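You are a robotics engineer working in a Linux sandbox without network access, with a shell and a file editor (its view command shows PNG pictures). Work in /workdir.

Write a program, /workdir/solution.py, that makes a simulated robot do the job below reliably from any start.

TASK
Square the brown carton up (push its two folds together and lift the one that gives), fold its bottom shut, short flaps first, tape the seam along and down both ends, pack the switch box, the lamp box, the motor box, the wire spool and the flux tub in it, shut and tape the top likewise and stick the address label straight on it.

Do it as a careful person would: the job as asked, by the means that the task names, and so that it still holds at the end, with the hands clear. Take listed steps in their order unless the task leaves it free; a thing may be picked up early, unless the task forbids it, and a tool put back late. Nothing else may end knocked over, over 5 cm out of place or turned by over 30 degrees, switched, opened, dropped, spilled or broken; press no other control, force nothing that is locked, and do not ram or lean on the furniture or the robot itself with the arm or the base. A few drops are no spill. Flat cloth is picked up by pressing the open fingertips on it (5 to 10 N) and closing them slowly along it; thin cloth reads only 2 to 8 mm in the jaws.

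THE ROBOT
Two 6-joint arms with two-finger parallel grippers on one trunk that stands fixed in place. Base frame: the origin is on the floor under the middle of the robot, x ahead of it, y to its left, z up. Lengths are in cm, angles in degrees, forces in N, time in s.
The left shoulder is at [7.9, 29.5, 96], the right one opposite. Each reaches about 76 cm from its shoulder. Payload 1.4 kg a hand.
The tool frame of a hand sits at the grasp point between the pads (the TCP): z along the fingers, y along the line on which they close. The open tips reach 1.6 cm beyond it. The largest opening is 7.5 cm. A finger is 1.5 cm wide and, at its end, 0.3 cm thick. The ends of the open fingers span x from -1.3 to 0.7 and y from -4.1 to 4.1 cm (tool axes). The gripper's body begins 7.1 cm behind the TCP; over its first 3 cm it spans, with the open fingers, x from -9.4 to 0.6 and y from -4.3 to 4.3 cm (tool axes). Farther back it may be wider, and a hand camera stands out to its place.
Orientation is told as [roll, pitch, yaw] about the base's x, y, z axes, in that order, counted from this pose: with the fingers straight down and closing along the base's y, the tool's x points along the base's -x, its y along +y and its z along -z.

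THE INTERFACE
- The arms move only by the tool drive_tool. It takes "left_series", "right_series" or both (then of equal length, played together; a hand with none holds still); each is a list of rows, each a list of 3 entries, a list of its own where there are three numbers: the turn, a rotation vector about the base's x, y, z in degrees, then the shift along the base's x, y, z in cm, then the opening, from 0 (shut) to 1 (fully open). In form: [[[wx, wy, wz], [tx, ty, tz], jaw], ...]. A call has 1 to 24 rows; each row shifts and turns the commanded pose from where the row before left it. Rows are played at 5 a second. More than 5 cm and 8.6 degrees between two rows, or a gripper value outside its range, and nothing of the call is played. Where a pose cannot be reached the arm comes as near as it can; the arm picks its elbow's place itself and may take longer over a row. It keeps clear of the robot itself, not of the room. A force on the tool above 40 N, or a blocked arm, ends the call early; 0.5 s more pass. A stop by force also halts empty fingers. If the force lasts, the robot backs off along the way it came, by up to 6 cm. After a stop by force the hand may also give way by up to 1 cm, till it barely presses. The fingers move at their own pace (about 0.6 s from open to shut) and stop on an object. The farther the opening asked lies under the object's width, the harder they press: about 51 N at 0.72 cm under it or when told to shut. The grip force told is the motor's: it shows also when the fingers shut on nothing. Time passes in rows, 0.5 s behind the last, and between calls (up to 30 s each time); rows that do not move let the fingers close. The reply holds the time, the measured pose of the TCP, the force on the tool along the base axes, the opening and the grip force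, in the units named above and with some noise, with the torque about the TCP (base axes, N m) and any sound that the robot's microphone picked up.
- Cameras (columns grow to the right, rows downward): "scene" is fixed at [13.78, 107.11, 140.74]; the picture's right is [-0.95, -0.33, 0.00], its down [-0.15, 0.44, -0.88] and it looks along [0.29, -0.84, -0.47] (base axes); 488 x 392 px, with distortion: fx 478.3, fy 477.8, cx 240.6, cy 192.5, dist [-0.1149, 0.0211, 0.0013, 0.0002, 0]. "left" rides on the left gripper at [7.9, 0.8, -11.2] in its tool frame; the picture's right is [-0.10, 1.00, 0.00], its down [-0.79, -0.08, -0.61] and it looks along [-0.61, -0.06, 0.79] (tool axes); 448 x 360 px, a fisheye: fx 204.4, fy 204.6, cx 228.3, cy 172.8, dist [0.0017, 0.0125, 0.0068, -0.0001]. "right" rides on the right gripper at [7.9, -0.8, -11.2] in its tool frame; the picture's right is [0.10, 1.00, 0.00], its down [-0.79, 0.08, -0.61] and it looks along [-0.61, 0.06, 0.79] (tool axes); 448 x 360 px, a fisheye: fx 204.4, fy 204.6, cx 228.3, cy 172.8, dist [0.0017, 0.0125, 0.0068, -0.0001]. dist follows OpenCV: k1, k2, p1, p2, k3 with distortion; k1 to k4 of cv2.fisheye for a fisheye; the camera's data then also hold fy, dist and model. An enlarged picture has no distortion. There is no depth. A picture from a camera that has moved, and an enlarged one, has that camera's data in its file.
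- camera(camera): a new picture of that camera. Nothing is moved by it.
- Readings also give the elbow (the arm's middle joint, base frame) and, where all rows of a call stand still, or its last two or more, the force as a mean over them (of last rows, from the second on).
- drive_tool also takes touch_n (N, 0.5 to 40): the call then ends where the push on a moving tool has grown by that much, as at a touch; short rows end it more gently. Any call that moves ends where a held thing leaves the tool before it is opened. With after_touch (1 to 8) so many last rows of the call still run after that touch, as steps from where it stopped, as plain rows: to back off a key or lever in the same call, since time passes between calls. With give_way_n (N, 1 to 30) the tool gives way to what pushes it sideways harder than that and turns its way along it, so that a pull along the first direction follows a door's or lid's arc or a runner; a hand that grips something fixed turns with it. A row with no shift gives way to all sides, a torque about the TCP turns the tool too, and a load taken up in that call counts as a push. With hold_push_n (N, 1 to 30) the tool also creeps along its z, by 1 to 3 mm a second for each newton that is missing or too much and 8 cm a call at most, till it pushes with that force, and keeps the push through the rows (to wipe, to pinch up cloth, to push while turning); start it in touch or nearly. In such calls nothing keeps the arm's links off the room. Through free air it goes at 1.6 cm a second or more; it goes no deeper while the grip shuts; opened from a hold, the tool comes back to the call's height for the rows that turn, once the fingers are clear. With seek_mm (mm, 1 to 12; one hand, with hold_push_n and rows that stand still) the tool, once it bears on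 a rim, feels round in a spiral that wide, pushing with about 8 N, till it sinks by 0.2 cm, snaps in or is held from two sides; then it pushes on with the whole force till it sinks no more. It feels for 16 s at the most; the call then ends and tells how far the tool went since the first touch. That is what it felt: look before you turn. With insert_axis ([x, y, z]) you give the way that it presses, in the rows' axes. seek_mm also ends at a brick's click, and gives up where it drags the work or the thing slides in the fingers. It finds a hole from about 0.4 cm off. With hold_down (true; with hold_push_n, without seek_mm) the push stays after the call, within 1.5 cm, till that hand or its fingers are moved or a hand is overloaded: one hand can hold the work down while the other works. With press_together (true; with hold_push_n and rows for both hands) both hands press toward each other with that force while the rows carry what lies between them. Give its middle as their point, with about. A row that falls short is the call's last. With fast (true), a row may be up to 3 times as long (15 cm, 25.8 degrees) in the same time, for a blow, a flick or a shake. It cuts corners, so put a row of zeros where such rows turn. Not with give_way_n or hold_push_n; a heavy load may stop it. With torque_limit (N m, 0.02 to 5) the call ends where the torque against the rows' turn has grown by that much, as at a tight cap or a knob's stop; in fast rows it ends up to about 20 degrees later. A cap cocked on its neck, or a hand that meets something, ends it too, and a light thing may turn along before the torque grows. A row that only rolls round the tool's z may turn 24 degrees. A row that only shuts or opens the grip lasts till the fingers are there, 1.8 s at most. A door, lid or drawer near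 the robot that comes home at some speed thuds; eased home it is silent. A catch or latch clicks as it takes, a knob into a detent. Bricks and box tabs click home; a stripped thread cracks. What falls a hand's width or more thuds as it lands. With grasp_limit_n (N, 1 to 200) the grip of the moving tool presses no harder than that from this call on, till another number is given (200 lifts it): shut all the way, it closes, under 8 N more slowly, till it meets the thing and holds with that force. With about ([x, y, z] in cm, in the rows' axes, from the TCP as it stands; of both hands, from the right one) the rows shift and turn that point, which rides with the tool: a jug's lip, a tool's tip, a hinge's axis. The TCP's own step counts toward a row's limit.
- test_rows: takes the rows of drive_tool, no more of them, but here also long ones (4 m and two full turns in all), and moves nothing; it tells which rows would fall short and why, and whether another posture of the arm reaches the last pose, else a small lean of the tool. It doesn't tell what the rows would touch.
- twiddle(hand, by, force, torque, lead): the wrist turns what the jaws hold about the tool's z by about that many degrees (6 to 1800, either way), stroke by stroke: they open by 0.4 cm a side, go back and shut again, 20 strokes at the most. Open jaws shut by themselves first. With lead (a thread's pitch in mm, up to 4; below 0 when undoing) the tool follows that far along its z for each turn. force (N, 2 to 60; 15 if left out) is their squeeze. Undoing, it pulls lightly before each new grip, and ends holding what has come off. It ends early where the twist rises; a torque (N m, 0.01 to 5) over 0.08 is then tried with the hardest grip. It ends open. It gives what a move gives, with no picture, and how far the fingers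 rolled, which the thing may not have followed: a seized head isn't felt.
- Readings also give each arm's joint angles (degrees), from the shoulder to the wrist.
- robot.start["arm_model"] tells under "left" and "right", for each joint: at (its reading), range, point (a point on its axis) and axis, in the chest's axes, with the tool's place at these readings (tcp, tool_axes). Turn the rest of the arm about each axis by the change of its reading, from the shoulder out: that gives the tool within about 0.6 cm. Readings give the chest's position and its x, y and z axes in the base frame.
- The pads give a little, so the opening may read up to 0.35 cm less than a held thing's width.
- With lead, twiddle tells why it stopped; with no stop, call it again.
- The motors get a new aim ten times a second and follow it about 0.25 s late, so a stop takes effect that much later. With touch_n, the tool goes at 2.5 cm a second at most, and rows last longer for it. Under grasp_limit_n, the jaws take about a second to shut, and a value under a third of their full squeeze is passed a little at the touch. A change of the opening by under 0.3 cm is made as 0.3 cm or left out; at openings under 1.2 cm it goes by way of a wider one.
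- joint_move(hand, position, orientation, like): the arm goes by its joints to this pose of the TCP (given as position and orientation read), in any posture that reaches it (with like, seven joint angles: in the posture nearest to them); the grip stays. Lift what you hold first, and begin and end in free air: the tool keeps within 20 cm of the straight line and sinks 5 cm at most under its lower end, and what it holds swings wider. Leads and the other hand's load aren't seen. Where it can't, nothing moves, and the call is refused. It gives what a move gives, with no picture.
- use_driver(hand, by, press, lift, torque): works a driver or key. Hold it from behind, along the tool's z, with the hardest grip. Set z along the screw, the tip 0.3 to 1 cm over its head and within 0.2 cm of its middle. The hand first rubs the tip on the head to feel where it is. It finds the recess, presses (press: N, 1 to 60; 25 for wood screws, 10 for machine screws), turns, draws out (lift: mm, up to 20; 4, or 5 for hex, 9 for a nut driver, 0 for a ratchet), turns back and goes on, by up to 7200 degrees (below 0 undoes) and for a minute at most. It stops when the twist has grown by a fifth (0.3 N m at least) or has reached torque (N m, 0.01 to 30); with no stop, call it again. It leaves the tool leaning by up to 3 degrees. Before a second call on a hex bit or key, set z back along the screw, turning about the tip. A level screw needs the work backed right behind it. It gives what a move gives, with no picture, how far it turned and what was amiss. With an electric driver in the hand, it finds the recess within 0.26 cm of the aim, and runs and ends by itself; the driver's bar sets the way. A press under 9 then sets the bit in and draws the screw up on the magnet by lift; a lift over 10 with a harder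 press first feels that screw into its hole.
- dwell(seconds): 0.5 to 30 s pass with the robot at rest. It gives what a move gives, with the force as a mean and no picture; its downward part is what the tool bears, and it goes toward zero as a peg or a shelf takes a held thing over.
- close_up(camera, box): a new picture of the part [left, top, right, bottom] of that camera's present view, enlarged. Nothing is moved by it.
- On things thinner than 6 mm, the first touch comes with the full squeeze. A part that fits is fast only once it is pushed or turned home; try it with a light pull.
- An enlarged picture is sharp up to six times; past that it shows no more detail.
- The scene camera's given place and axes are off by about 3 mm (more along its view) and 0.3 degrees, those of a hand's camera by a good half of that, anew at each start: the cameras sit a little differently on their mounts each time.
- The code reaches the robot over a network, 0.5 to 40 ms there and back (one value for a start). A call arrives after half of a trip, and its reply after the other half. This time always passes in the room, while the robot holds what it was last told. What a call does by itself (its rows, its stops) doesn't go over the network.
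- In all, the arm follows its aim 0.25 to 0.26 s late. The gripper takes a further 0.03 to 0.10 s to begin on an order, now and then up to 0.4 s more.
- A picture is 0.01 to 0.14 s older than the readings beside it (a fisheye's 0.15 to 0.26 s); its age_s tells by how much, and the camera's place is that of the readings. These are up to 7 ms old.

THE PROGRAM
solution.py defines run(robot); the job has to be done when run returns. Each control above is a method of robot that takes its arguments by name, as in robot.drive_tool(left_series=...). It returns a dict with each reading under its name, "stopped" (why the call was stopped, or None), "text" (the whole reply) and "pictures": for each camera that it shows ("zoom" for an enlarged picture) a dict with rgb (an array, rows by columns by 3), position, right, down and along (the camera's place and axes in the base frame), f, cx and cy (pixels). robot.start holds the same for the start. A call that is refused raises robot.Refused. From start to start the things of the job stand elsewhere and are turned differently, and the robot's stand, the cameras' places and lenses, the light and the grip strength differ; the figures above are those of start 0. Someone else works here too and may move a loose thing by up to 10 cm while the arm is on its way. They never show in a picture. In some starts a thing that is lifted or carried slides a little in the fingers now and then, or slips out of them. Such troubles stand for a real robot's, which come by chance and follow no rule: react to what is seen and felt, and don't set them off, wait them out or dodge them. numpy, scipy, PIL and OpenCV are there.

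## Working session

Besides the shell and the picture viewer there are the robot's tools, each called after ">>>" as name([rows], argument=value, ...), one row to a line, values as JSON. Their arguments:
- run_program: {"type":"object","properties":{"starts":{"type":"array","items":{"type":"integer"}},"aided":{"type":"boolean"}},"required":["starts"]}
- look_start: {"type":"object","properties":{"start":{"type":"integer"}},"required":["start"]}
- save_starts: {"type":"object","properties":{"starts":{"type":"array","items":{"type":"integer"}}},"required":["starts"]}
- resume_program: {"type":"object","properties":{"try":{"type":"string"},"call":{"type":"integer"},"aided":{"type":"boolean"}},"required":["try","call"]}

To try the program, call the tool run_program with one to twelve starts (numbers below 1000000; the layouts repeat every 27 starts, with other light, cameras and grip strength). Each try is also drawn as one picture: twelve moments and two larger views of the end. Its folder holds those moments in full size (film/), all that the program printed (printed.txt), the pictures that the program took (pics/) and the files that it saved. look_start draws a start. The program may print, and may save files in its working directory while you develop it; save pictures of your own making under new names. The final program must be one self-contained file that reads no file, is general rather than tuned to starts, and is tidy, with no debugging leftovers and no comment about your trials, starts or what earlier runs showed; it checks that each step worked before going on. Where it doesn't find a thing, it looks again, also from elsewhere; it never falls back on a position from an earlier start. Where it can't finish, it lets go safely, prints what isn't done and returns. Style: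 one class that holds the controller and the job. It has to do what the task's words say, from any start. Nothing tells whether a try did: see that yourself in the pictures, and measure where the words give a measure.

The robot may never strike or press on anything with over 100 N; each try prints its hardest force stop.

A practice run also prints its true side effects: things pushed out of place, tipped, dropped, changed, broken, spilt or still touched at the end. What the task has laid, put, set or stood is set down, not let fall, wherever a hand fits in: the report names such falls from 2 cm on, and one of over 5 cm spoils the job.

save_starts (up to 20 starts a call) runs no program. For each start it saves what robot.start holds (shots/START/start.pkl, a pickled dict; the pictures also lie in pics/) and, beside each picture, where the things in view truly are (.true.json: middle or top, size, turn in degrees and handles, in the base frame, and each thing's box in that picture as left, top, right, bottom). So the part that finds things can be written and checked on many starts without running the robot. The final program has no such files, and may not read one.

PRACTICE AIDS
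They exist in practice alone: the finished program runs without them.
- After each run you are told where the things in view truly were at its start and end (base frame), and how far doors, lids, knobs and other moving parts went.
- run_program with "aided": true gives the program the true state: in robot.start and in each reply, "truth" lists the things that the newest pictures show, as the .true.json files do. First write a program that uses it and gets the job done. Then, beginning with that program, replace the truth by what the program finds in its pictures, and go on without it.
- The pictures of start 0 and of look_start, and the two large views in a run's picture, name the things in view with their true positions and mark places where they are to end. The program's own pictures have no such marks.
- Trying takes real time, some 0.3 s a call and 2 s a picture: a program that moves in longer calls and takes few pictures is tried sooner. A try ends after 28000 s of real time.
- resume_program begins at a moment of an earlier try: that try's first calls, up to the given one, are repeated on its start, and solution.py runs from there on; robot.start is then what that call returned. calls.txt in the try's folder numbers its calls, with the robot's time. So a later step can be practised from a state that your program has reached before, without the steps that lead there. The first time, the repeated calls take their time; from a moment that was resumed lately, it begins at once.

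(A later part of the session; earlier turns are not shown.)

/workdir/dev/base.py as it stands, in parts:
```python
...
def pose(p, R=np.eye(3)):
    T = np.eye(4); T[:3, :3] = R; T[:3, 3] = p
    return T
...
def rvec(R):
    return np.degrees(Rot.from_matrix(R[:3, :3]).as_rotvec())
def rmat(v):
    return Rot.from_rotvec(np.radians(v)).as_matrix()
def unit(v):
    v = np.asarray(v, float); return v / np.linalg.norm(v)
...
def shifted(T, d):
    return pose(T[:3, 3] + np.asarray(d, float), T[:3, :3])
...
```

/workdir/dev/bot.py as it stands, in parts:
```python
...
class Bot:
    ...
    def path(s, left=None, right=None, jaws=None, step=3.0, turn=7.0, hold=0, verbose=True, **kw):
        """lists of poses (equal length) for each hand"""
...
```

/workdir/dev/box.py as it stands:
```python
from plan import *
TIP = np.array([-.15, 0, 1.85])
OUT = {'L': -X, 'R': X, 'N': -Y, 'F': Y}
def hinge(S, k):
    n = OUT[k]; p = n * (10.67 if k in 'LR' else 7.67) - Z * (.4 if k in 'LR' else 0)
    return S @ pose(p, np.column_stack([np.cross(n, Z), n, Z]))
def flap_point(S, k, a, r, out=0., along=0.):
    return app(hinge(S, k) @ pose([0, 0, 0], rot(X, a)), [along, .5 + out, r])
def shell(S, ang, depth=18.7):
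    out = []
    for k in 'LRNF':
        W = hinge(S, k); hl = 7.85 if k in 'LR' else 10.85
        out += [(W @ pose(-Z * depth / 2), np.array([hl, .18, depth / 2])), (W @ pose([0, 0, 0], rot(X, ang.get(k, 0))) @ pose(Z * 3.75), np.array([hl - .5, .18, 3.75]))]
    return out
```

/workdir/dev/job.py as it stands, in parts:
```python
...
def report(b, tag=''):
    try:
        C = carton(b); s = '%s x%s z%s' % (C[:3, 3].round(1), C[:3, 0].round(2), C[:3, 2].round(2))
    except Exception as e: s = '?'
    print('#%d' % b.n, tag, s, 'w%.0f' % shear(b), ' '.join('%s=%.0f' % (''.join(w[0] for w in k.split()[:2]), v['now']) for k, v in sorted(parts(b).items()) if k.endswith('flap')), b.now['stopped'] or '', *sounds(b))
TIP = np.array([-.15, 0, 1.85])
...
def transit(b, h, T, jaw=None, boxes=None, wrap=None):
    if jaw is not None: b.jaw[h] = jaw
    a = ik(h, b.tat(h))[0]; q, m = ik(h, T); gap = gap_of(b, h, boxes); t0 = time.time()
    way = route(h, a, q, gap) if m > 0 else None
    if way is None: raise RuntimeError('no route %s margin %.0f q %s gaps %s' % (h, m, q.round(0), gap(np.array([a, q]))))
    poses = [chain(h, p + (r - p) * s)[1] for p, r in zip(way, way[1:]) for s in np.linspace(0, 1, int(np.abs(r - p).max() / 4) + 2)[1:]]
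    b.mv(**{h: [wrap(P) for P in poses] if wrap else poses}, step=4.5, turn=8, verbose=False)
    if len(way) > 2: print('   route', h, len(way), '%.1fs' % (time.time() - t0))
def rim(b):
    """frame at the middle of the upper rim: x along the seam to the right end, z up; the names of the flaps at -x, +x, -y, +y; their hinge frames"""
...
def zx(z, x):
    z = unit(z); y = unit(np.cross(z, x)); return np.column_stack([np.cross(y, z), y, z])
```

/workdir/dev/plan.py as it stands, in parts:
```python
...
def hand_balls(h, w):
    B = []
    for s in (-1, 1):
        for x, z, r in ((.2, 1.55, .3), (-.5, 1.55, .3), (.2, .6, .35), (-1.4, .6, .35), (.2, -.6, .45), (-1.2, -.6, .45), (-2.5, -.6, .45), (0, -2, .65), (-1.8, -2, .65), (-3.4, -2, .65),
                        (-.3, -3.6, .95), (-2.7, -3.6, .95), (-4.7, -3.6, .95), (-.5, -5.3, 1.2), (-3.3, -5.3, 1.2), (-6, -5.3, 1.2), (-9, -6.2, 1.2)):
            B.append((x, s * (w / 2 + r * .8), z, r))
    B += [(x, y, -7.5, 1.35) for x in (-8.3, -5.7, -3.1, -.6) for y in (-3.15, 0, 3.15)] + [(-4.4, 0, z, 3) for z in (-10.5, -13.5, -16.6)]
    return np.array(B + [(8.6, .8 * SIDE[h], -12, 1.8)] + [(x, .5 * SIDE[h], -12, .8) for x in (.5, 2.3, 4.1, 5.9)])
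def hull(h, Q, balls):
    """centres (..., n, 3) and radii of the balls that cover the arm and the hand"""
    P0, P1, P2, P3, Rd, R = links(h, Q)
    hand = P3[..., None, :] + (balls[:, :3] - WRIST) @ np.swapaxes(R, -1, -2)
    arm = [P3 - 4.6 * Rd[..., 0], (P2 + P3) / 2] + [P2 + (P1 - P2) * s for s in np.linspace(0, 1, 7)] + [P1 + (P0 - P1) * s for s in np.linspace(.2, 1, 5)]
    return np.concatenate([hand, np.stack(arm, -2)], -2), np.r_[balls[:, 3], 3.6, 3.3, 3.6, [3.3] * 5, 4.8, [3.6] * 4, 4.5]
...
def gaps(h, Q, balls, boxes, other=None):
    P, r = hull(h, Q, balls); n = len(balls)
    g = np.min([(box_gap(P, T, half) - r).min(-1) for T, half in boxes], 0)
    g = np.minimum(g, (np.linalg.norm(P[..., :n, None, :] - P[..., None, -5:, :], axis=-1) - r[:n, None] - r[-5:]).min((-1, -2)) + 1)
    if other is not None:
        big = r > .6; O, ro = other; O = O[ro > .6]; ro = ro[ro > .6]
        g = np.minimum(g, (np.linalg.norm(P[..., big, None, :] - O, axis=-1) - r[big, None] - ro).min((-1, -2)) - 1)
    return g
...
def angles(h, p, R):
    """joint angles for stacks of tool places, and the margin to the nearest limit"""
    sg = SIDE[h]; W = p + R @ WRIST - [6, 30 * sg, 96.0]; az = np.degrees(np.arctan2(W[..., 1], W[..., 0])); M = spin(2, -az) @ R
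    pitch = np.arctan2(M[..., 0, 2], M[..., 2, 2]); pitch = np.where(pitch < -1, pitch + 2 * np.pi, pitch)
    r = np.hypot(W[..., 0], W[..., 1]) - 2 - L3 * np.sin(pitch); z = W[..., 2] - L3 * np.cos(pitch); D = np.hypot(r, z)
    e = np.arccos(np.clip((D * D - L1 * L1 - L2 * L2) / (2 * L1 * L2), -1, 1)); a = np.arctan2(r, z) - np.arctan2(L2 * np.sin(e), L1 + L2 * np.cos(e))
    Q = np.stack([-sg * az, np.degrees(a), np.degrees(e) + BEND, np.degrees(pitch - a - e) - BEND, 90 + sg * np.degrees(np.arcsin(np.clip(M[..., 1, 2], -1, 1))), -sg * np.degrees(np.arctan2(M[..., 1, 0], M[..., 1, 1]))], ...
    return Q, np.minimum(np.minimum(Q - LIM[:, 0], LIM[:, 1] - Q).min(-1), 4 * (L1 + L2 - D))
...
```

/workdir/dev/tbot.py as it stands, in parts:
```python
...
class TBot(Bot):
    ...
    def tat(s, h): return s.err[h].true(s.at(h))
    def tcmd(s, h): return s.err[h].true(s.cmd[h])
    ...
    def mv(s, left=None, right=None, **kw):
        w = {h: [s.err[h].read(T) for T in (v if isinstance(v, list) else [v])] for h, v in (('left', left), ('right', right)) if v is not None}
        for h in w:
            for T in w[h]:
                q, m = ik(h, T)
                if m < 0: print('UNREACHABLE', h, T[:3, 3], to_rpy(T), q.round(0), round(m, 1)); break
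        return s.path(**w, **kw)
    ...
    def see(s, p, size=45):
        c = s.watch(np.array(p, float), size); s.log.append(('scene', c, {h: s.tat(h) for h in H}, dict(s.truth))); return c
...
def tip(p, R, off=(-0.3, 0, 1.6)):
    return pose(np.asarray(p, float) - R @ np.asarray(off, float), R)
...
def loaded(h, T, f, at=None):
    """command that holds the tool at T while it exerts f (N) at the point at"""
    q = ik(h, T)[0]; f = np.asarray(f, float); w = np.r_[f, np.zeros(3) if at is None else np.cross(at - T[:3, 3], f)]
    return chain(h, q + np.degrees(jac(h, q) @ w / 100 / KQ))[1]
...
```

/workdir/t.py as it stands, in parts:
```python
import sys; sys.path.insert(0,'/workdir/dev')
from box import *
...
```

>>> resume_program(try="040_start1", call=73, aided=true)

```text
start 1: the program ran to its end; ended at 139 s after 17 calls; force stops 0; side effects: parcel goods was pushed out of place; parcel gun was pushed out of place; picture: runs/041_start1/film.png
truly, at the start (base frame, cm): brown carton middle [52.3, 15.6, 74.2], turned -91.0 degrees; switch box middle [48.6, 40.3, 75.6], turned -82.0 degrees; brown carton inside top [47.3, 15.6, 81.8], turned -91.0 degrees; lamp box middle [56.7, 44.7, 75.7], turned 7.0 degrees; motor box middle [56.8, 37.1, 76.1], turned 2.0 degrees; wire spool middle [40.8, 43.7, 75.8], turned 95.0 degrees; flux tub middle [41.6, 35.7, 76.3], turned -85.0 degrees; address label middle [60.3, -36.1, 81.5], turned -87.0 degrees; brown carton back bottom flap middle [42.8, 0.7, 75.1], turned to 0.0 degrees (shut 90.0, open 0.0); brown carton front bottom flap middle [42.9, 15.7, 74.2], turned to 0.0 degrees (shut 90.0, open 0.0); brown carton left bottom flap middle [43.3, 18.7, 74.8], turned to 0.0 degrees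 (shut 90.0, open 0.0); brown carton back wall middle [52.1, 0.6, 75.1], turned to 178.0 degrees (shut 90.0, open 0.0); brown carton left wall middle [52.3, 18.6, 74.8], turned to 2.0 degrees (shut 90.0, open 0.0); order tray middle [49.1, 40.3, 74.6], turned -85.0 degrees; blue tape gun middle [51.7, -18.1, 76.9], turned 11.0 degrees; brown carton back top flap middle [61.5, 0.5, 75.1], turned to 0.0 degrees (shut 90.0, open 0.0)
truly, at the end (base frame, cm): brown carton middle [35.1, 0.7, 87.1], turned -45.0 degrees; switch box middle [48.7, 51.7, 75.6], turned -81.0 degrees; lamp box middle [56.6, 58.8, 75.7], turned 5.0 degrees; motor box middle [56.1, 54.8, 76.1], turned 3.0 degrees; wire spool middle [40.9, 54.9, 75.8], turned 96.0 degrees; flux tub middle [41.7, 47.5, 76.3], turned -73.0 degrees; address label middle [60.3, -36.1, 81.5], turned -87.0 degrees; brown carton left bottom flap middle [35.4, 11.2, 94.5], turned to 55.6 degrees (shut 90.0, open 0.0); brown carton right bottom flap middle [47.4, -0.7, 95.9], turned to 19.8 degrees (shut 90.0, open 0.0); brown carton front bottom flap middle [35.1, 0.7, 96.5], turned to -1.5 degrees (shut 90.0, open 0.0); brown carton back bottom flap middle [46.6, 11.3, 96.5], turned to -2.8 degrees (shut 90.0, open 0.0); brown carton right wall middle [48.3, -1.6, 87.1], turned to 87.7 degrees (shut 90.0, open 0.0); brown carton left wall middle [33.3, 13.5, 87.1], turned to 87.7 degrees (shut 90.0, open 0.0); brown carton back wall middle [46.4, 11.1, 87.1], turned to 92.3 degrees (shut 90.0, open 0.0); brown carton right top flap middle [48.3, -1.7, 78.2], turned to 0.0 degrees (shut 90.0, open 0.0); brown carton left top flap middle [33.3, 13.5, 78.2], turned to 0.0 degrees (shut 90.0, open 0.0)
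truly, parts that move: brown carton back bottom flap turns from 90 (shut) to 0 (open) degrees: 0 at the start, -2.8 to 0.6 on the way, -2.8 at the end; brown carton front bottom flap turns from 90 (shut) to 0 (open) degrees: 0 at the start, -1.7 to 0 on the way, -1.5 at the end; brown carton left bottom flap turns from 90 (shut) to 0 (open) degrees: 0 at the start, 0 to 109.8 on the way, 55.6 at the end; brown carton back wall turns from 90 (shut) to 0 (open) degrees: 178 at the start, 83.2 to 178 on the way, 92.3 at the end; brown carton left wall turns from 90 (shut) to 0 (open) degrees: 2 at the start, 2 to 96.8 on the way, 87.7 at the end; brown carton back top flap turns from 90 (shut) to 0 (open) degrees: 0 at the start, -0.2 to 0 on the way, -0.2 at the end; brown carton right bottom flap turns from 90 (shut) to 0 (open) degrees: 0 at the start, 0 to 43.2 on the way, 19.8 at the end; brown carton right wall turns from 90 (shut) to 0 (open) degrees: 96.8 at the start, 86.8 to 96.8 on the way, 87.7 at the end
#2  [45.4  2.  87.1] x[ 0.73 -0.69 -0.  ] z[ 0.  0. -1.] w95 bb=-3 bt=-0 fb=-0 lb=9 rb=0 
left [(2.3, 51), (2.3, 57), (2.1, 54), (2.0, 50)]
right [(2.1, 24), (2.2, 32), (0.3, 31), (0.4, 34)]
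   route left 4 10.7s
   route right 3 5.1s
#6 touch [45.2  2.1 87.1] x[ 0.73 -0.69  0.  ] z[ 0. -0. -1.] w93 bb=-3 fb=-0 lb=9 rb=0 rt=0 
#7 fold 10 [44.6  2.6 87.1] x[ 0.72 -0.69  0.  ] z[ 0. -0. -1.] w88 bb=-3 fb=-0 lb=16 rb=6 rt=0 
       [-2.5  2.4 -0.3] [-4.  -1.7 -2.6] [0.5 0.1 0.8] [-0.5  0.2 -0.5]
#8 fold 25 [44.6  2.6 87.1] x[ 0.72 -0.69  0.  ] z[ 0. -0. -1.] w88 bb=-3 fb=-0 lb=26 rb=11 rt=0 
       [-3.4  3.4  1.8] [ 4.5 -1.4  1.9] [0.1 0.2 0.7] [ 0.2 -0.4 -0.2]
#9 fold 40 [44.6  2.6 87.1] x[ 0.72 -0.69  0.  ] z[ 0. -0. -1.] w88 bb=-3 fb=-0 lb=39 rb=15 rt=0 
       [-3.2  2.8  2.6] [ 8.1 -1.3  3.4] [0.1 0.1 0.6] [ 1.  -1.   0.3]
#10 fold 60 [44.6  2.8 87.1] x[ 0.72 -0.7  -0.  ] z[-0. -0. -1.] w87 bb=-3 fb=-0 lb=57 lt=0 rb=25 
       [-1.8  1.8  3.6] [-2.1 -5.6  0.7] [-0.1  0.1  0.5] [ 1.7 -1.2  1. ]
#11 fold 80 [44.6  2.9 87.1] x[ 0.72 -0.7  -0.  ] z[-0.  0. -1.] w87 bb=-3 fb=-2 lb=75 lt=0 rb=37 
       [-1.3 -0.8  4.7] [ 2.2 -3.7  4.2] [-0.1  0.2  0.7] [ 2.  -1.4  1.7]
#12 fold 100 [44.6  3.  87.1] x[ 0.72 -0.7  -0.  ] z[-0.  0. -1.] w87 bb=-3 fb=-2 lb=90 lt=0 rb=43 
       [-4.2  2.5  3.6] [ 2.2 -2.4  6.7] [0.5 0.1 1.1] [ 2.6 -1.5  2.7]
#13 fold 115 [44.2  3.7 87.1] x[ 0.72 -0.7  -0.  ] z[-0.  0. -1.] w88 bb=-3 fb=-2 lb=110 lt=0 rb=37 
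       [-1.4  1.1  2.5] [ 1.2 -1.2  7.5] [0.  0.3 0.2] [ 2.8 -1.2  3.3]
#15 back [40.8  5.9 87.1] x[ 0.7  -0.71  0.  ] z[ 0. -0. -1.] w88 bb=-3 fb=-2 lb=56 rb=20 rt=0 
#16 off [40.8  5.9 87.1] x[ 0.7  -0.71  0.  ] z[ 0. -0. -1.] w88 bb=-3 fb=-2 lb=56 rb=20 rt=0 
#17 off [40.8  5.9 87.1] x[ 0.7  -0.71  0.  ] z[ 0. -0. -1.] w88 bb=-3 fb=-2 lb=56 rb=20 rt=0
```

```bash
cd /workdir; cat >> dev/job.py <<'EOF'
import box
from box import hinge, flap_point, shell
def turned(R0, R1, s): return rmat(np.clip(s, 0, 1) * rvec(R1 @ R0.T)) @ R0
def tip_at(b, h): return app(b.tat(h), TIP)
def fold(b, S, spec, angles_, r=6.2, f=2., most=7., say=True):
    """spec: hand -> (flap, along, orientation(a))"""
    bias = {h: np.array([0, -f, 0.]) for h in spec}; a0 = angles_[0]
    for a in angles_[1:]:
        def at(h, a):
            k, along, R = spec[h]; p = flap_point(S, k, a, r, 0, along); W = hinge(S, k)[:3, :3] @ rot(X, a)
            return loaded(h, tip(p, R(a), TIP), W @ bias[h], p)
        b.mv(**{h: [at(h, x) for x in np.linspace(a0, a, 3)[1:]] for h in spec}, step=1, verbose=False); a0 = a; txt = ''
        for h, (k, along, R) in spec.items():
            e = (hinge(S, k)[:3, :3] @ rot(X, a)).T @ (flap_point(S, k, a, r, 0, along) - tip_at(b, h))
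            bias[h] = np.clip(bias[h] + 1.6 * e, [-3, -most, -3], [3, 1, 3]); txt += ' %s e%s f%s' % (h[0], e.round(1), bias[h].round(1))
        if say: report(b, 'fold %d' % a); print('       ', txt)
EOF
cat > solution.py <<'EOF'
import sys; sys.path.insert(0,'/workdir/dev')
from job import *
def run(robot):
    b=TBot(robot,1); b.see([42,4,86],70); report(b); b.jaw['right']=0; b.jaw['left']=0
    S,F=rim(b); R=S[:3,:3]
    spec={'left':('L',0,lambda a:R@turned(zx([.72,.1,-.65],[-.6,0,-.8]),zx([.45,0,-.9],[-.9,0,-.45]),(a-60)/70)),
          'right':('R',0,lambda a:R@turned(zx([-.2,.7,-.7],[.2,-.7,-.7]),zx([.1,.4,-.9],[.5,-.8,-.3]),(a-30)/60))}
    fold(b,S,spec,(0,8,16,28,40,52,64,76,88,100,112,124,136))
    b.see(S[:3,3],45)
    fold(b,S,spec,(136,100,60),f=0,say=False)
    b.mv(**{h:shifted(b.tcmd(h),Z*6) for h in H},verbose=False); b.see(S[:3,3],45); report(b,'off')
EOF
tail -17 runs/041_start1/calls.txt | tr '\n' ';'
```

```text
74 113.3 s camera;75 113.3 s close_up;76 118.9 s drive_tool;77 121.2 s drive_tool;78 125.0 s drive_tool;79 126.0 s drive_tool;80 127.3 s drive_tool;81 128.5 s drive_tool;82 129.6 s drive_tool;83 131.2 s drive_tool;84 132.7 s drive_tool;85 134.3 s drive_tool;86 135.4 s drive_tool;87 135.5 s close_up;88 138.3 s drive_tool;89 139.2 s drive_tool;90 139.2 s close_up;
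```

>>> resume_program(try="041_start1", call=79, aided=true)

```text
start 1: the program ran to its end; ended at 145 s after 19 calls; force stops 0; side effects: parcel goods was pushed out of place; parcel gun was pushed out of place; picture: runs/042_start1/film.png
truly, at the start (base frame, cm): brown carton middle [52.3, 15.6, 74.2], turned -91.0 degrees; switch box middle [48.6, 40.3, 75.6], turned -82.0 degrees; brown carton inside top [47.3, 15.6, 81.8], turned -91.0 degrees; lamp box middle [56.7, 44.7, 75.7], turned 7.0 degrees; motor box middle [56.8, 37.1, 76.1], turned 2.0 degrees; wire spool middle [40.8, 43.7, 75.8], turned 95.0 degrees; flux tub middle [41.6, 35.7, 76.3], turned -85.0 degrees; address label middle [60.3, -36.1, 81.5], turned -87.0 degrees; brown carton back bottom flap middle [42.8, 0.7, 75.1], turned to 0.0 degrees (shut 90.0, open 0.0); brown carton front bottom flap middle [42.9, 15.7, 74.2], turned to 0.0 degrees (shut 90.0, open 0.0); brown carton left bottom flap middle [43.3, 18.7, 74.8], turned to 0.0 degrees (shut 90.0, open 0.0); brown carton back wall middle [52.1, 0.6, 75.1], turned to 178.0 degrees (shut 90.0, open 0.0); brown carton left wall middle [52.3, 18.6, 74.8], turned to 2.0 degrees (shut 90.0, open 0.0); order tray middle [49.1, 40.3, 74.6], turned -85.0 degrees; blue tape gun middle [51.7, -18.1, 76.9], turned 11.0 degrees; brown carton back top flap middle [61.5, 0.5, 75.1], turned to 0.0 degrees (shut 90.0, open 0.0)
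truly, at the end (base frame, cm): brown carton middle [39.6, -3.0, 87.1], turned -44.0 degrees; switch box middle [48.7, 51.7, 75.6], turned -81.0 degrees; brown carton inside top [44.9, 2.6, 92.1], turned -44.0 degrees; lamp box middle [56.6, 58.8, 75.7], turned 5.0 degrees; motor box middle [56.1, 54.8, 76.1], turned 3.0 degrees; wire spool middle [40.9, 54.9, 75.8], turned 96.0 degrees; flux tub middle [41.7, 47.5, 76.3], turned -73.0 degrees; brown carton left bottom flap middle [39.9, 7.1, 93.6], turned to 69.8 degrees (shut 90.0, open 0.0); brown carton front bottom flap middle [39.5, -3.0, 96.5], turned to -0.8 degrees (shut 90.0, open 0.0); brown carton right bottom flap middle [50.2, -2.3, 92.4], turned to 89.2 degrees (shut 90.0, open 0.0); brown carton back bottom flap middle [50.8, 7.8, 96.5], turned to -2.9 degrees (shut 90.0, open 0.0); brown carton left wall middle [37.4, 9.7, 87.1], turned to 87.4 degrees (shut 90.0, open 0.0); brown carton right wall middle [52.8, -5.0, 87.1], turned to 87.4 degrees (shut 90.0, open 0.0); brown carton back wall middle [50.6, 7.7, 87.1], turned to 92.6 degrees (shut 90.0, open 0.0); brown carton left top flap middle [37.4, 9.7, 78.2], turned to 0.0 degrees (shut 90.0, open 0.0); brown carton right top flap middle [52.8, -5.1, 78.2], turned to 0.0 degrees (shut 90.0, open 0.0)
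truly, parts that move: brown carton back bottom flap turns from 90 (shut) to 0 (open) degrees: 0 at the start, -2.9 to 0 on the way, -2.9 at the end; brown carton front bottom flap turns from 90 (shut) to 0 (open) degrees: 0 at the start, -2.3 to 0 on the way, -0.8 at the end; brown carton left bottom flap turns from 90 (shut) to 0 (open) degrees: 0 at the start, 0 to 128 on the way, 69.8 at the end; brown carton back wall turns from 90 (shut) to 0 (open) degrees: 178 at the start, 85.3 to 178 on the way, 92.6 at the end; brown carton left wall turns from 90 (shut) to 0 (open) degrees: 2 at the start, 2 to 94.7 on the way, 87.4 at the end; brown carton back top flap turns from 90 (shut) to 0 (open) degrees: 0 at the start, -0.2 to 0 on the way, -0.2 at the end; brown carton right bottom flap turns from 90 (shut) to 0 (open) degrees: 0 at the start, 0 to 147.6 on the way, 89.2 at the end; brown carton right wall turns from 90 (shut) to 0 (open) degrees: 94.7 at the start, 85.8 to 94.7 on the way, 87.4 at the end
#2  [45.2  2.1 87.1] x[ 0.73 -0.68  0.  ] z[ 0. -0. -1.] w93 bb=-3 fb=-0 lb=9 rb=0 rt=0 
#3 fold 8 [44.8  2.5 87.1] x[ 0.73 -0.69  0.  ] z[ 0. -0. -1.] w88 bb=-3 fb=-0 lb=13 rb=4 rt=0 
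         l e[ 0.   0.5 -0.7] f[ 0.  -1.2 -1.1] r e[-0.2  0.5  0.2] f[-0.3 -1.2  0.4]
#4 fold 16 [44.8  2.6 87.1] x[ 0.74 -0.68  0.  ] z[ 0. -0. -1.] w88 bb=-3 fb=-0 lb=18 rb=5 rt=0 
         l e[-0.   0.2 -0.6] f[-0.  -0.9 -2.1] r e[ 0.1 -0.2  0.1] f[-0.2 -1.4  0.5]
#5 fold 28 [44.9  2.6 87.1] x[ 0.73 -0.68  0.  ] z[ 0. -0. -1.] w88 bb=-3 fb=-0 lb=25 rb=10 rt=0 
         l e[ 0.  -0.2 -0.4] f[ 0.  -1.3 -2.7] r e[ 0.1 -0.9  0.2] f[ 0.  -2.8  0.8]
#6 fold 40 [44.4  3.1 87.1] x[ 0.73 -0.68 -0.  ] z[-0.  0. -1.] w86 bb=-3 fb=-0 lb=39 lt=0 rb=16 
         l e[ 0.  -0.4  0.9] f[ 0.  -1.9 -1.3] r e[ 0.1 -0.9  0. ] f[ 0.2 -4.3  0.8]
#7 fold 52 [44.4  3.1 87.1] x[ 0.73 -0.68 -0.  ] z[-0.  0. -1.] w86 bb=-3 fb=-1 lb=51 lt=0 rb=32 
         l e[ 0.1 -0.2  1. ] f[ 0.2 -2.1  0.2] r e[ 0.1 -0.6 -0.3] f[ 0.4 -5.2  0.2]
#8 fold 64 [44.4  3.1 87.1] x[ 0.73 -0.68 -0.  ] z[-0.  0. -1.] w86 bb=-3 fb=-2 lb=63 lt=0 rb=50 
         l e[-0.  -0.1  0.9] f[ 0.2 -2.3  1.7] r e[-0.  -0.2 -0.3] f[ 0.4 -5.5 -0.3]
#9 fold 76 [44.6  2.9 87.1] x[ 0.72 -0.69  0.  ] z[ 0. -0. -1.] w87 bb=-3 fb=-2 lb=72 rb=71 rt=0 
         l e[-0.  -0.3 -0.3] f[ 0.1 -2.9  1.3] r e[-0.1  0.2 -0.3] f[ 0.2 -5.1 -0.7]
#10 fold 88 [44.6  2.9 87.1] x[ 0.72 -0.69  0.  ] z[ 0. -0. -1.] w87 bb=-3 fb=-2 lb=82 rb=74 rt=0 
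         l e[-0.2 -0.5 -0.1] f[-0.2 -3.7  1.1] r e[-0.4 -0.4  1.3] f[-0.4 -5.8  1.3]
#11 fold 100 [44.6  2.9 87.1] x[ 0.72 -0.69  0.  ] z[ 0. -0. -1.] w87 bb=-3 fb=-2 lb=95 rb=101 rt=0 
         l e[-0.2 -0.2  0.7] f[-0.5 -4.   2.2] r e[-0.4  0.2  1.4] f[-1.1 -5.5  3. ]
#12 fold 112 [44.6  2.9 87.1] x[ 0.72 -0.69  0.  ] z[ 0. -0. -1.] w87 bb=-3 fb=-2 lb=108 rb=129 rt=0 
         l e[0.  0.  0.7] f[-0.5 -3.9  3. ] r e[-0.4  0.7  1.4] f[-1.7 -4.5  3. ]
#13 fold 124 [44.6  2.9 87.1] x[ 0.72 -0.69  0.  ] z[ 0. -0. -1.] w87 bb=-3 fb=-2 lb=127 rb=147 rt=0 
         l e[0.1 0.7 0.7] f[-0.3 -2.7  3. ] r e[-0.4  1.3  0.1] f[-2.4 -2.4  3. ]
#14 fold 136 [44.7  2.9 87.2] x[ 0.72 -0.69 -0.  ] z[-0.  0. -1.] w87 bb=-3 fb=-1 lb=128 rb=148 rt=0 
         l e[ 0.  -0.5  0.6] f[-0.2 -3.4  3. ] r e[-0.1  0.1  0.2] f[-2.6 -2.2  3. ]
#19 off [45.1  2.3 87.1] x[ 0.72 -0.69 -0.  ] z[-0.  0. -1.] w87 bb=-3 fb=-1 lb=70 lt=0 rb=89
```

```bash
cd /workdir; cat >> dev/job.py <<'EOF'
def ready(b, S, spec, a=0, r=6.2, out=2):
    for h, (k, along, R) in spec.items(): transit(b, h, tip(flap_point(S, k, a, r, out, along), R(a), TIP), jaw=0)
EOF
cat > solution.py <<'EOF'
import sys; sys.path.insert(0,'/workdir/dev')
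from job import *
def run(robot):
    b=TBot(robot,1); b.see([42,4,86],70); report(b); b.jaw['right']=0; b.jaw['left']=0
    S,F=rim(b); R=S[:3,:3]
    spec={'left':('F',-2,lambda a:R@zx([.6,-.45,-.62],[-.7,-.1,-.6])),
          'right':('N',-1,lambda a:R@zx([.2,.7,-.7],[-.3,-.6,-.7]))}
    b.mv(right=shifted(b.tcmd('right'),[0,-3,5]),left=shifted(b.tcmd('left'),[-2,2,5]),verbose=False)
    ready(b,S,spec)
    fold(b,S,spec,(0,8,16,28,40,52,64,76,88,96),r=6,most=9)
    b.see(S[:3,3],45)
    fold(b,S,spec,(96,60,30),f=0,say=False)
    b.mv(**{h:shifted(b.tcmd(h),-spec[h][2](0)[:,2]*5) for h in H},verbose=False); b.see(S[:3,3],45); report(b,'off')
EOF
tail -2 runs/042_start1/calls.txt | tr '\n' ';'
```

```text
97 144.6 s drive_tool;98 144.6 s close_up;
```

>>> resume_program(try="042_start1", call=98, aided=true)

```text
start 1: the program ran to its end; ended at 175 s after 20 calls; force stops 0; side effects: parcel goods was pushed out of place; parcel gun was pushed out of place; picture: runs/043_start1/film.png
truly, at the start (base frame, cm): brown carton middle [52.3, 15.6, 74.2], turned -91.0 degrees; switch box middle [48.6, 40.3, 75.6], turned -82.0 degrees; brown carton inside top [47.3, 15.6, 81.8], turned -91.0 degrees; lamp box middle [56.7, 44.7, 75.7], turned 7.0 degrees; motor box middle [56.8, 37.1, 76.1], turned 2.0 degrees; wire spool middle [40.8, 43.7, 75.8], turned 95.0 degrees; flux tub middle [41.6, 35.7, 76.3], turned -85.0 degrees; address label middle [60.3, -36.1, 81.5], turned -87.0 degrees; brown carton back bottom flap middle [42.8, 0.7, 75.1], turned to 0.0 degrees (shut 90.0, open 0.0); brown carton front bottom flap middle [42.9, 15.7, 74.2], turned to 0.0 degrees (shut 90.0, open 0.0); brown carton left bottom flap middle [43.3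, 18.7, 74.8], turned to 0.0 degrees (shut 90.0, open 0.0); brown carton back wall middle [52.1, 0.6, 75.1], turned to 178.0 degrees (shut 90.0, open 0.0); brown carton left wall middle [52.3, 18.6, 74.8], turned to 2.0 degrees (shut 90.0, open 0.0); order tray middle [49.1, 40.3, 74.6], turned -85.0 degrees; blue tape gun middle [51.7, -18.1, 76.9], turned 11.0 degrees; brown carton back top flap middle [61.5, 0.5, 75.1], turned to 0.0 degrees (shut 90.0, open 0.0)
truly, at the end (base frame, cm): brown carton middle [38.1, -2.6, 87.1], turned -24.0 degrees; switch box middle [48.7, 51.7, 75.6], turned -81.0 degrees; lamp box middle [56.6, 58.8, 75.7], turned 5.0 degrees; motor box middle [56.1, 54.8, 76.1], turned 3.0 degrees; wire spool middle [40.9, 54.9, 75.8], turned 96.0 degrees; flux tub middle [41.7, 47.5, 76.3], turned -73.0 degrees; address label middle [60.3, -36.1, 81.5], turned -87.0 degrees; brown carton front bottom flap middle [38.1, -2.6, 96.5], turned to 0.9 degrees (shut 90.0, open 0.0); brown carton back bottom flap middle [44.8, 11.2, 96.5], turned to 0.6 degrees (shut 90.0, open 0.0); brown carton left bottom flap middle [34.9, 7.0, 93.5], turned to 71.2 degrees (shut 90.0, open 0.0); brown carton right bottom flap middle [47.8, 1.7, 92.9], turned to 81.6 degrees (shut 90.0, open 0.0); brown carton back wall middle [44.8, 11.2, 87.1], turned to 92.5 degrees (shut 90.0, open 0.0); brown carton left wall middle [31.7, 8.6, 87.1], turned to 87.5 degrees (shut 90.0, open 0.0); brown carton right wall middle [51.2, 0.0, 87.1], turned to 87.5 degrees (shut 90.0, open 0.0); brown carton front top flap middle [38.0, -2.9, 77.8], turned to -3.9 degrees (shut 90.0, open 0.0); brown carton back top flap middle [44.6, 10.8, 77.8], turned to 6.9 degrees (shut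 90.0, open 0.0)
truly, parts that move: brown carton back bottom flap turns from 90 (shut) to 0 (open) degrees: 0 at the start, -2.9 to 6.2 on the way, 0.6 at the end; brown carton front bottom flap turns from 90 (shut) to 0 (open) degrees: 0 at the start, -2.3 to 12.8 on the way, 0.9 at the end; brown carton left bottom flap turns from 90 (shut) to 0 (open) degrees: 0 at the start, 0 to 128 on the way, 71.2 at the end; brown carton back wall turns from 90 (shut) to 0 (open) degrees: 178 at the start, 86.7 to 178 on the way, 92.5 at the end; brown carton left wall turns from 90 (shut) to 0 (open) degrees: 2 at the start, 2 to 93.3 on the way, 87.5 at the end; brown carton back top flap turns from 90 (shut) to 0 (open) degrees: 0 at the start, 0 to 19.6 on the way, 6.9 at the end; brown carton right bottom flap turns from 90 (shut) to 0 (open) degrees: 0.3 at the start, 0.3 to 147.6 on the way, 81.6 at the end; brown carton right wall turns from 90 (shut) to 0 (open) degrees: 93.3 at the start, 85.8 to 93.3 on the way, 87.5 at the end
#2  [45.1  2.3 87.1] x[ 0.72 -0.69  0.  ] z[-0. -0. -1.] w87 bb=-3 fb=-1 ft=1 lb=70 lt=0 rb=89 rt=0 
UNREACHABLE right [ 48.57  -4.87 109.03] [-10.03 -32.09  75.22] [ 29.  47.  14.  89.  75. -40.] -2.4
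   SHORT ['right hand out of reach, approached as far as the arm can: row 2 (row 2: joint 4 at its end (1 is at the shoulder); short by 0.9 cm and 0.0 degrees)']
   route left 3 4.9s
   route right 4 11.7s
#7 fold 8 [45.1  2.1 87.1] x[ 0.73 -0.69 -0.  ] z[-0.  0. -1.] w89 bb=1 bt=1 fb=6 ft=1 lb=70 lt=0 rb=82 
         l e[ 0.2 -0.1 -0.2] f[ 0.3 -2.2 -0.3] r e[ 0.1  0.2 -1.3] f[ 0.2 -1.8 -2.1]
#8 fold 16 [45.2  2.1 87.1] x[ 0.73 -0.69 -0.  ] z[-0.  0. -1.] w90 bb=4 bt=1 fb=8 ft=1 lb=70 lt=0 rb=82 
         l e[ 0.  -0.6  0.1] f[ 0.4 -3.2 -0.1] r e[ 0.2 -0.5 -1.2] f[ 0.5 -2.6 -3. ]
#9 fold 28 [45.2  2.2 87.1] x[ 0.73 -0.69 -0.  ] z[-0.  0. -1.] w90 bb=6 bt=2 fb=10 ft=-1 lb=70 lt=0 rb=82 
         l e[-0.1 -1.7  0.6] f[ 0.2 -5.8  0.9] r e[ 0.2 -1.6 -0.9] f[ 0.8 -5.2 -3. ]
#10 fold 40 [45.5  2.3 87.1] x[ 0.73 -0.69 -0.  ] z[-0.  0. -1.] w91 bb=5 bt=3 fb=12 ft=-2 lb=70 lt=0 rb=82 
         l e[-0.4 -2.5  1.8] f[-0.4 -9.   3. ] r e[ 0.3 -2.6 -0.6] f[ 1.3 -9.  -3. ]
#11 fold 52 [45.6  2.5 87.1] x[ 0.73 -0.69 -0.  ] z[-0.  0. -1.] w91 bb=5 bt=5 fb=12 ft=-4 lb=71 lt=0 rb=82 
         l e[-0.5 -2.6  3.1] f[-1.2 -9.   3. ] r e[ 0.3 -3.3  0.3] f[ 1.8 -9.  -2.6]
#12 fold 64 [46.   2.9 87.1] x[ 0.73 -0.69 -0.  ] z[-0. -0. -1.] w91 bb=5 bt=10 fb=12 ft=-8 lb=71 lt=0 rb=82 
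         l e[-0.6 -2.2  5.1] f[-2.2 -9.   3. ] r e[ 0.3 -4.   0.7] f[ 2.3 -9.  -1.5]
#13 fold 76 [46.4  3.3 87. ] x[ 0.73 -0.69  0.  ] z[-0. -0. -1.] w91 bb=5 bt=14 fb=12 ft=-12 lb=71 lt=0 rb=82 
         l e[-0.7 -2.   6.3] f[-3. -9.  3.] r e[ 0.3 -4.7  1.3] f[ 2.8 -9.   0.5]
#14 fold 88 [46.9  3.9 86.8] x[ 0.73 -0.69 -0.  ] z[-0. -0. -1.] w91 bb=6 bt=19 fb=12 ft=-18 lb=72 lt=0 rb=82 
         l e[-0.8 -1.8  7.8] f[-3. -9.  3.] r e[ 0.3 -5.4  1.6] f[ 3. -9.  3.]
#15 fold 96 [47.   3.9 86.8] x[ 0.73 -0.69  0.  ] z[-0. -0. -1.] w91 bb=6 bt=20 fb=13 ft=-18 lb=72 lt=0 rb=82 
         l e[-0.7 -1.2  8.2] f[-3. -9.  3.] r e[ 0.3 -5.9  2.4] f[ 3. -9.  3.]
#20 off [41.5  4.3 87.1] x[ 0.92 -0.4   0.  ] z[-0. -0. -1.] w88 bb=1 fb=1 ft=-4 lb=71 rb=82
```

```bash
cd /workdir; cat > t.py <<'EOF'
import sys; sys.path.insert(0,'/workdir/dev')
from box import *
from scipy.optimize import minimize
def zx(z, x):
    z = unit(z); y = unit(np.cross(z, x)); return np.column_stack([np.cross(y, z), y, z])
AN=[0,30,60,90,115,140,162]; KEY=[20,90,160]
def Rof(K,a):
    s=np.interp(a,KEY,[0,1,2]); i=min(int(s),1); return rmat((s-i)*rvec(K[i+1]@K[i].T))@K[i]
K0={'left':[zx([.72,.1,-.65],[-.6,0,-.8]),zx([.45,0,-.9],[-.9,0,-.45]),zx([-.1,.1,-1],[-1,0,0])],
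    'right':[zx([-.2,.7,-.7],[.2,-.7,-.7]),zx([-.1,.45,-.9],[.7,-.6,-.4]),zx([.25,.33,-.9],[.9,-.4,0])]}
Ss=[pose([cx,cy,92.7],rot(Z,yaw)) for cx,cy,yaw in ((40,4,-50),(45,4,-45),(44,0,-55))]
Bs={h:hand_balls(h,0) for h in ('left','right')}
def ev(x,show=False):
    tot=0; K={h:[rmat(x[j*9+i*3:j*9+i*3+3])@K0[h][i] for i in range(3)] for j,h in enumerate(K0)}
    for S in Ss:
        for a in AN:
            q={};m={};g={}
            for h,k in (('left','L'),('right','R')):
                R=S[:3,:3]@Rof(K[h],a); q[h],m[h]=angles(h,flap_point(S,k,a,5.5)-R@TIP,R)
                B=Bs[h][Bs[h][:,2]<-1]; g[h]=gaps(h,q[h],B,shell(S,{'L':a,'R':a}))
            P,r=hull('left',q['left'],Bs['left']); O,ro=hull('right',q['right'],Bs['right']); d=(np.linalg.norm(P[:,None]-O,axis=-1)-r[:,None]-ro).min()
            tot+=sum(np.maximum(0,22-m[h])**2/60+np.maximum(0,(1.6 if a<100 else 1.)-g[h])**2*3 for h in q)+np.maximum(0,4.5-d)**2
            if show: print(a,'m',[round(float(v)) for v in m.values()],'g',[round(float(v),1) for v in g.values()],'d %.1f'%d)
    tot+=sum(np.sum(rvec(K[h][i+1]@K[h][i].T)**2) for h in K for i in range(2))/4000
    if show:
        for h in K: print(h,[(R[:,2].round(2).tolist(),R[:,0].round(2).tolist()) for R in K[h]])
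    return tot
r=minimize(ev,np.zeros(18),method='L-BFGS-B',options=dict(maxiter=25,eps=.3)); print(r.fun); ev(r.x,True)
EOF
time python3 t.py
```

```text
417.28250158751405
0 m [36, 43] g [2.2, 0.8] d 20.9
30 m [36, 43] g [3.3, 1.9] d 15.2
60 m [27, 36] g [2.7, 1.8] d 10.6
90 m [17, 30] g [0.7, 0.8] d 8.2
115 m [40, 23] g [0.8, 1.3] d 0.8
140 m [50, 20] g [0.7, 1.1] d -2.9
162 m [27, 19] g [0.5, 0.7] d -3.0
0 m [41, 18] g [2.2, 0.8] d 20.9
30 m [42, 20] g [3.3, 1.9] d 15.2
60 m [34, 14] g [2.7, 1.8] d 10.6
90 m [25, 10] g [0.7, 0.8] d 8.2
115 m [48, 10] g [0.8, 1.3] d 0.8
140 m [48, 11] g [0.7, 1.1] d -2.9
162 m [22, 14] g [0.5, 0.6] d -3.4
0 m [45, 40] g [2.2, 0.8] d 20.9
30 m [46, 40] g [3.3, 1.9] d 15.2
60 m [38, 33] g [2.7, 1.8] d 10.6
90 m [29, 27] g [0.7, 0.8] d 8.2
115 m [53, 22] g [0.8, 1.3] d 0.8
140 m [46, 19] g [0.7, 1.1] d -2.9
162 m [18, 19] g [0.5, 0.6] d -3.0
left [([0.8, 0.09, -0.59], [-0.59, 0.0, -0.81]), ([0.94, 0.11, -0.33], [-0.34, 0.07, -0.94]), ([0.05, -0.12, -0.99], [-0.99, -0.12, -0.03])]
right [([-0.41, 0.67, -0.62], [0.13, -0.63, -0.76]), ([-0.31, 0.4, -0.86], [0.59, -0.64, -0.5]), ([0.7, 0.17, -0.7], [0.69, -0.45, 0.57])]
real	0m52.199s
user	0m53.428s
sys	0m0.100s
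```

```bash
cd /workdir; cat > t.py <<'EOF'
import sys; sys.path.insert(0,'/workdir/dev')
from box import *
from scipy.optimize import minimize
def zx(z, x):
    z = unit(z); y = unit(np.cross(z, x)); return np.column_stack([np.cross(y, z), y, z])
PAIRS=[(0,0),(45,45),(90,90),(115,115),(115,138),(115,162),(138,115),(162,115)]; KEY=[20,115,160]
def Rof(K,a):
    s=np.interp(a,KEY,[0,1,2]); i=min(int(s),1); return rmat((s-i)*rvec(K[i+1]@K[i].T))@K[i]
K0={'left':[zx([.72,.1,-.65],[-.6,0,-.8]),zx([.65,0,-.75],[-.75,0,-.65]),zx([0,0,-1],[-1,0,0])],
    'right':[zx([-.2,.7,-.7],[.2,-.7,-.7]),zx([-.4,.4,-.8],[.7,-.5,-.5]),zx([.15,.33,-.9],[.9,-.4,0])]}
Ss=[pose([cx,cy,92.7],rot(Z,yaw)) for cx,cy,yaw in ((39,4,-55),(44,4,-50),(43,0,-60))]
Bs={h:hand_balls(h,0) for h in ('left','right')}
SH={p:[(inv(T),hf) for T,hf in shell(np.eye(4),{'L':p[0],'R':p[1]})] for p in PAIRS}
def ev(x,show=False):
    tot=0; K={h:[rmat(x[j*9+i*3:j*9+i*3+3])@K0[h][i] for i in range(3)] for j,h in enumerate(K0)}
    for p in PAIRS:
        q={};m={};g={}
        for h,k,a in (('left','L',p[0]),('right','R',p[1])):
            R=Rof(K[h],a); t=flap_point(np.eye(4),k,a,5.5)-R@TIP
            q[h],m[h]=angles(h,np.array([app(S,t) for S in Ss]),np.array([S[:3,:3]@R for S in Ss]))
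            B=Bs[h][Bs[h][:,2]<-1]; P=B[:,:3]@R.T+t; gs=[]
            for j,(Ti,hf) in enumerate(SH[p]):
                d=np.abs(app(Ti,P))-hf; gs.append((np.linalg.norm(np.maximum(d,0),axis=-1)+np.minimum(d.max(-1),0)-B[:,3]).min()+(1.2 if j<4 else 0))
            g[h]=min(gs)
        P,r=hull('left',q['left'],Bs['left'][34:]); O,ro=hull('right',q['right'],Bs['right'][34:]); d=(np.linalg.norm(P[:,:,None]-O[:,None],axis=-1)-r[:,None]-ro).min()
        tot+=sum(np.sum(np.maximum(0,22-m[h])**2)/100+np.maximum(0,1.8-g[h])**2*5 for h in q)+np.maximum(0,4.5-d)**2
        if show: print(p,'m',[round(float(v.min())) for v in m.values()],'g',[round(float(v),1) for v in g.values()],'d %.1f'%d)
    tot+=sum(np.sum(rvec(K[h][i+1]@K[h][i].T)**2) for h in K for i in range(2))/3000
    if show:
        for h in K: print(h,[(R[:,2].round(2).tolist(),R[:,0].round(2).tolist()) for R in K[h]])
    return tot
r=minimize(ev,np.zeros(18),method='L-BFGS-B',options=dict(maxiter=40,eps=.3)); print(r.fun); ev(r.x,True)
EOF
time python3 t.py
```

```text
8.968117463951714
(0, 0) m [43, 19] g [3.2, 1.7] d 18.9
(45, 45) m [49, 21] g [4.4, 3.2] d 11.6
(90, 90) m [50, 22] g [3.0, 1.4] d 8.9
(115, 115) m [49, 20] g [2.4, 1.6] d 10.1
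(115, 138) m [49, 13] g [2.4, 1.2] d 6.2
(115, 162) m [49, 17] g [2.4, 1.2] d 5.5
(138, 115) m [43, 20] g [2.0, 1.6] d 7.8
(162, 115) m [22, 20] g [1.4, 1.6] d 5.8
left [([0.73, 0.08, -0.67], [-0.68, -0.01, -0.74]), ([0.63, -0.02, -0.77], [-0.77, 0.01, -0.63]), ([0.12, -0.18, -0.98], [-0.99, 0.1, -0.14])]
right [([-0.17, 0.58, -0.8], [0.08, -0.8, -0.6]), ([-0.5, 0.45, -0.74], [-0.04, -0.86, -0.5]), ([-0.12, 0.28, -0.95], [0.83, -0.5, -0.26])]
real	0m20.169s
user	0m22.923s
sys	0m0.144s
```

```bash
cd /workdir; cat >> dev/job.py <<'EOF'
def keyed(S, keys, zxs):
    K = [S[:3, :3] @ zx(*k) for k in zxs]
    def R(a):
        s = np.interp(a, keys, range(len(keys))); i = min(int(s), len(keys) - 2); return turned(K[i], K[i + 1], s - i)
    return R
SHORT = {'left': [([0.73, 0.08, -0.67], [-0.68, -0.01, -0.74]), ([0.63, -0.02, -0.77], [-0.77, 0.01, -0.63]), ([0.12, -0.18, -0.98], [-0.99, 0.1, -0.14])],
         'right': [([-0.17, 0.62, -0.77], [0.08, -0.8, -0.6]), ([-0.45, 0.45, -0.77], [0.1, -0.86, -0.5]), ([-0.05, 0.28, -0.95], [0.83, -0.5, -0.2])]}
def fold2(b, S, spec, seq, r=5.8, f=2., most=7., say=True):
    """spec: hand -> (flap, along, orientation(a)); seq: pairs of angles"""
    bias = {h: np.array([0, -f, 0.]) for h in spec}
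    for p0, p1 in zip(seq, seq[1:]):
        def at(h, a):
            k, along, R = spec[h]; p = flap_point(S, k, a, r, 0, along); W = hinge(S, k)[:3, :3] @ rot(X, a)
            return loaded(h, tip(p, R(a), TIP), W @ bias[h], p)
        b.mv(**{h: [at(h, x) for x in np.linspace(a0, a, 4)[1:]] for h, a0, a in zip(spec, p0, p1)}, step=1, verbose=False); txt = ''
        for (h, (k, along, R)), a in zip(spec.items(), p1):
            e = (hinge(S, k)[:3, :3] @ rot(X, a)).T @ (flap_point(S, k, a, r, 0, along) - tip_at(b, h))
            bias[h] = np.clip(bias[h] + 1.6 * e, [-3, -most, -3], [3, 0, 3]); txt += ' %s e%s f%s' % (h[0], e.round(1), bias[h].round(1))
        if say: report(b, 'fold %s' % (p1,)); print('       ', txt)
EOF
cat > solution.py <<'EOF'
import sys; sys.path.insert(0,'/workdir/dev')
from job import *
def run(robot):
    b=TBot(robot,1); b.see([42,4,86],70); report(b); b.jaw['right']=0; b.jaw['left']=0
    S,F=rim(b); R=S[:3,:3]
    spec={h:(k,0,keyed(S,[20,115,160],SHORT[h])) for h,k in zip(H,'LR')}
    fold2(b,S,spec,[(a,a) for a in (0,8,18,30,45,60,78,96,115)]+[(115,135),(115,150),(115,162),(115,162),(115,120),(135,120),(150,120),(162,120),(162,120),(120,115)])
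    fold2(b,S,spec,[(120,115),(60,60)],f=0,say=False)
    b.see(S[:3,3],45); report(b,'off')
EOF
```

```text
(no output)
```

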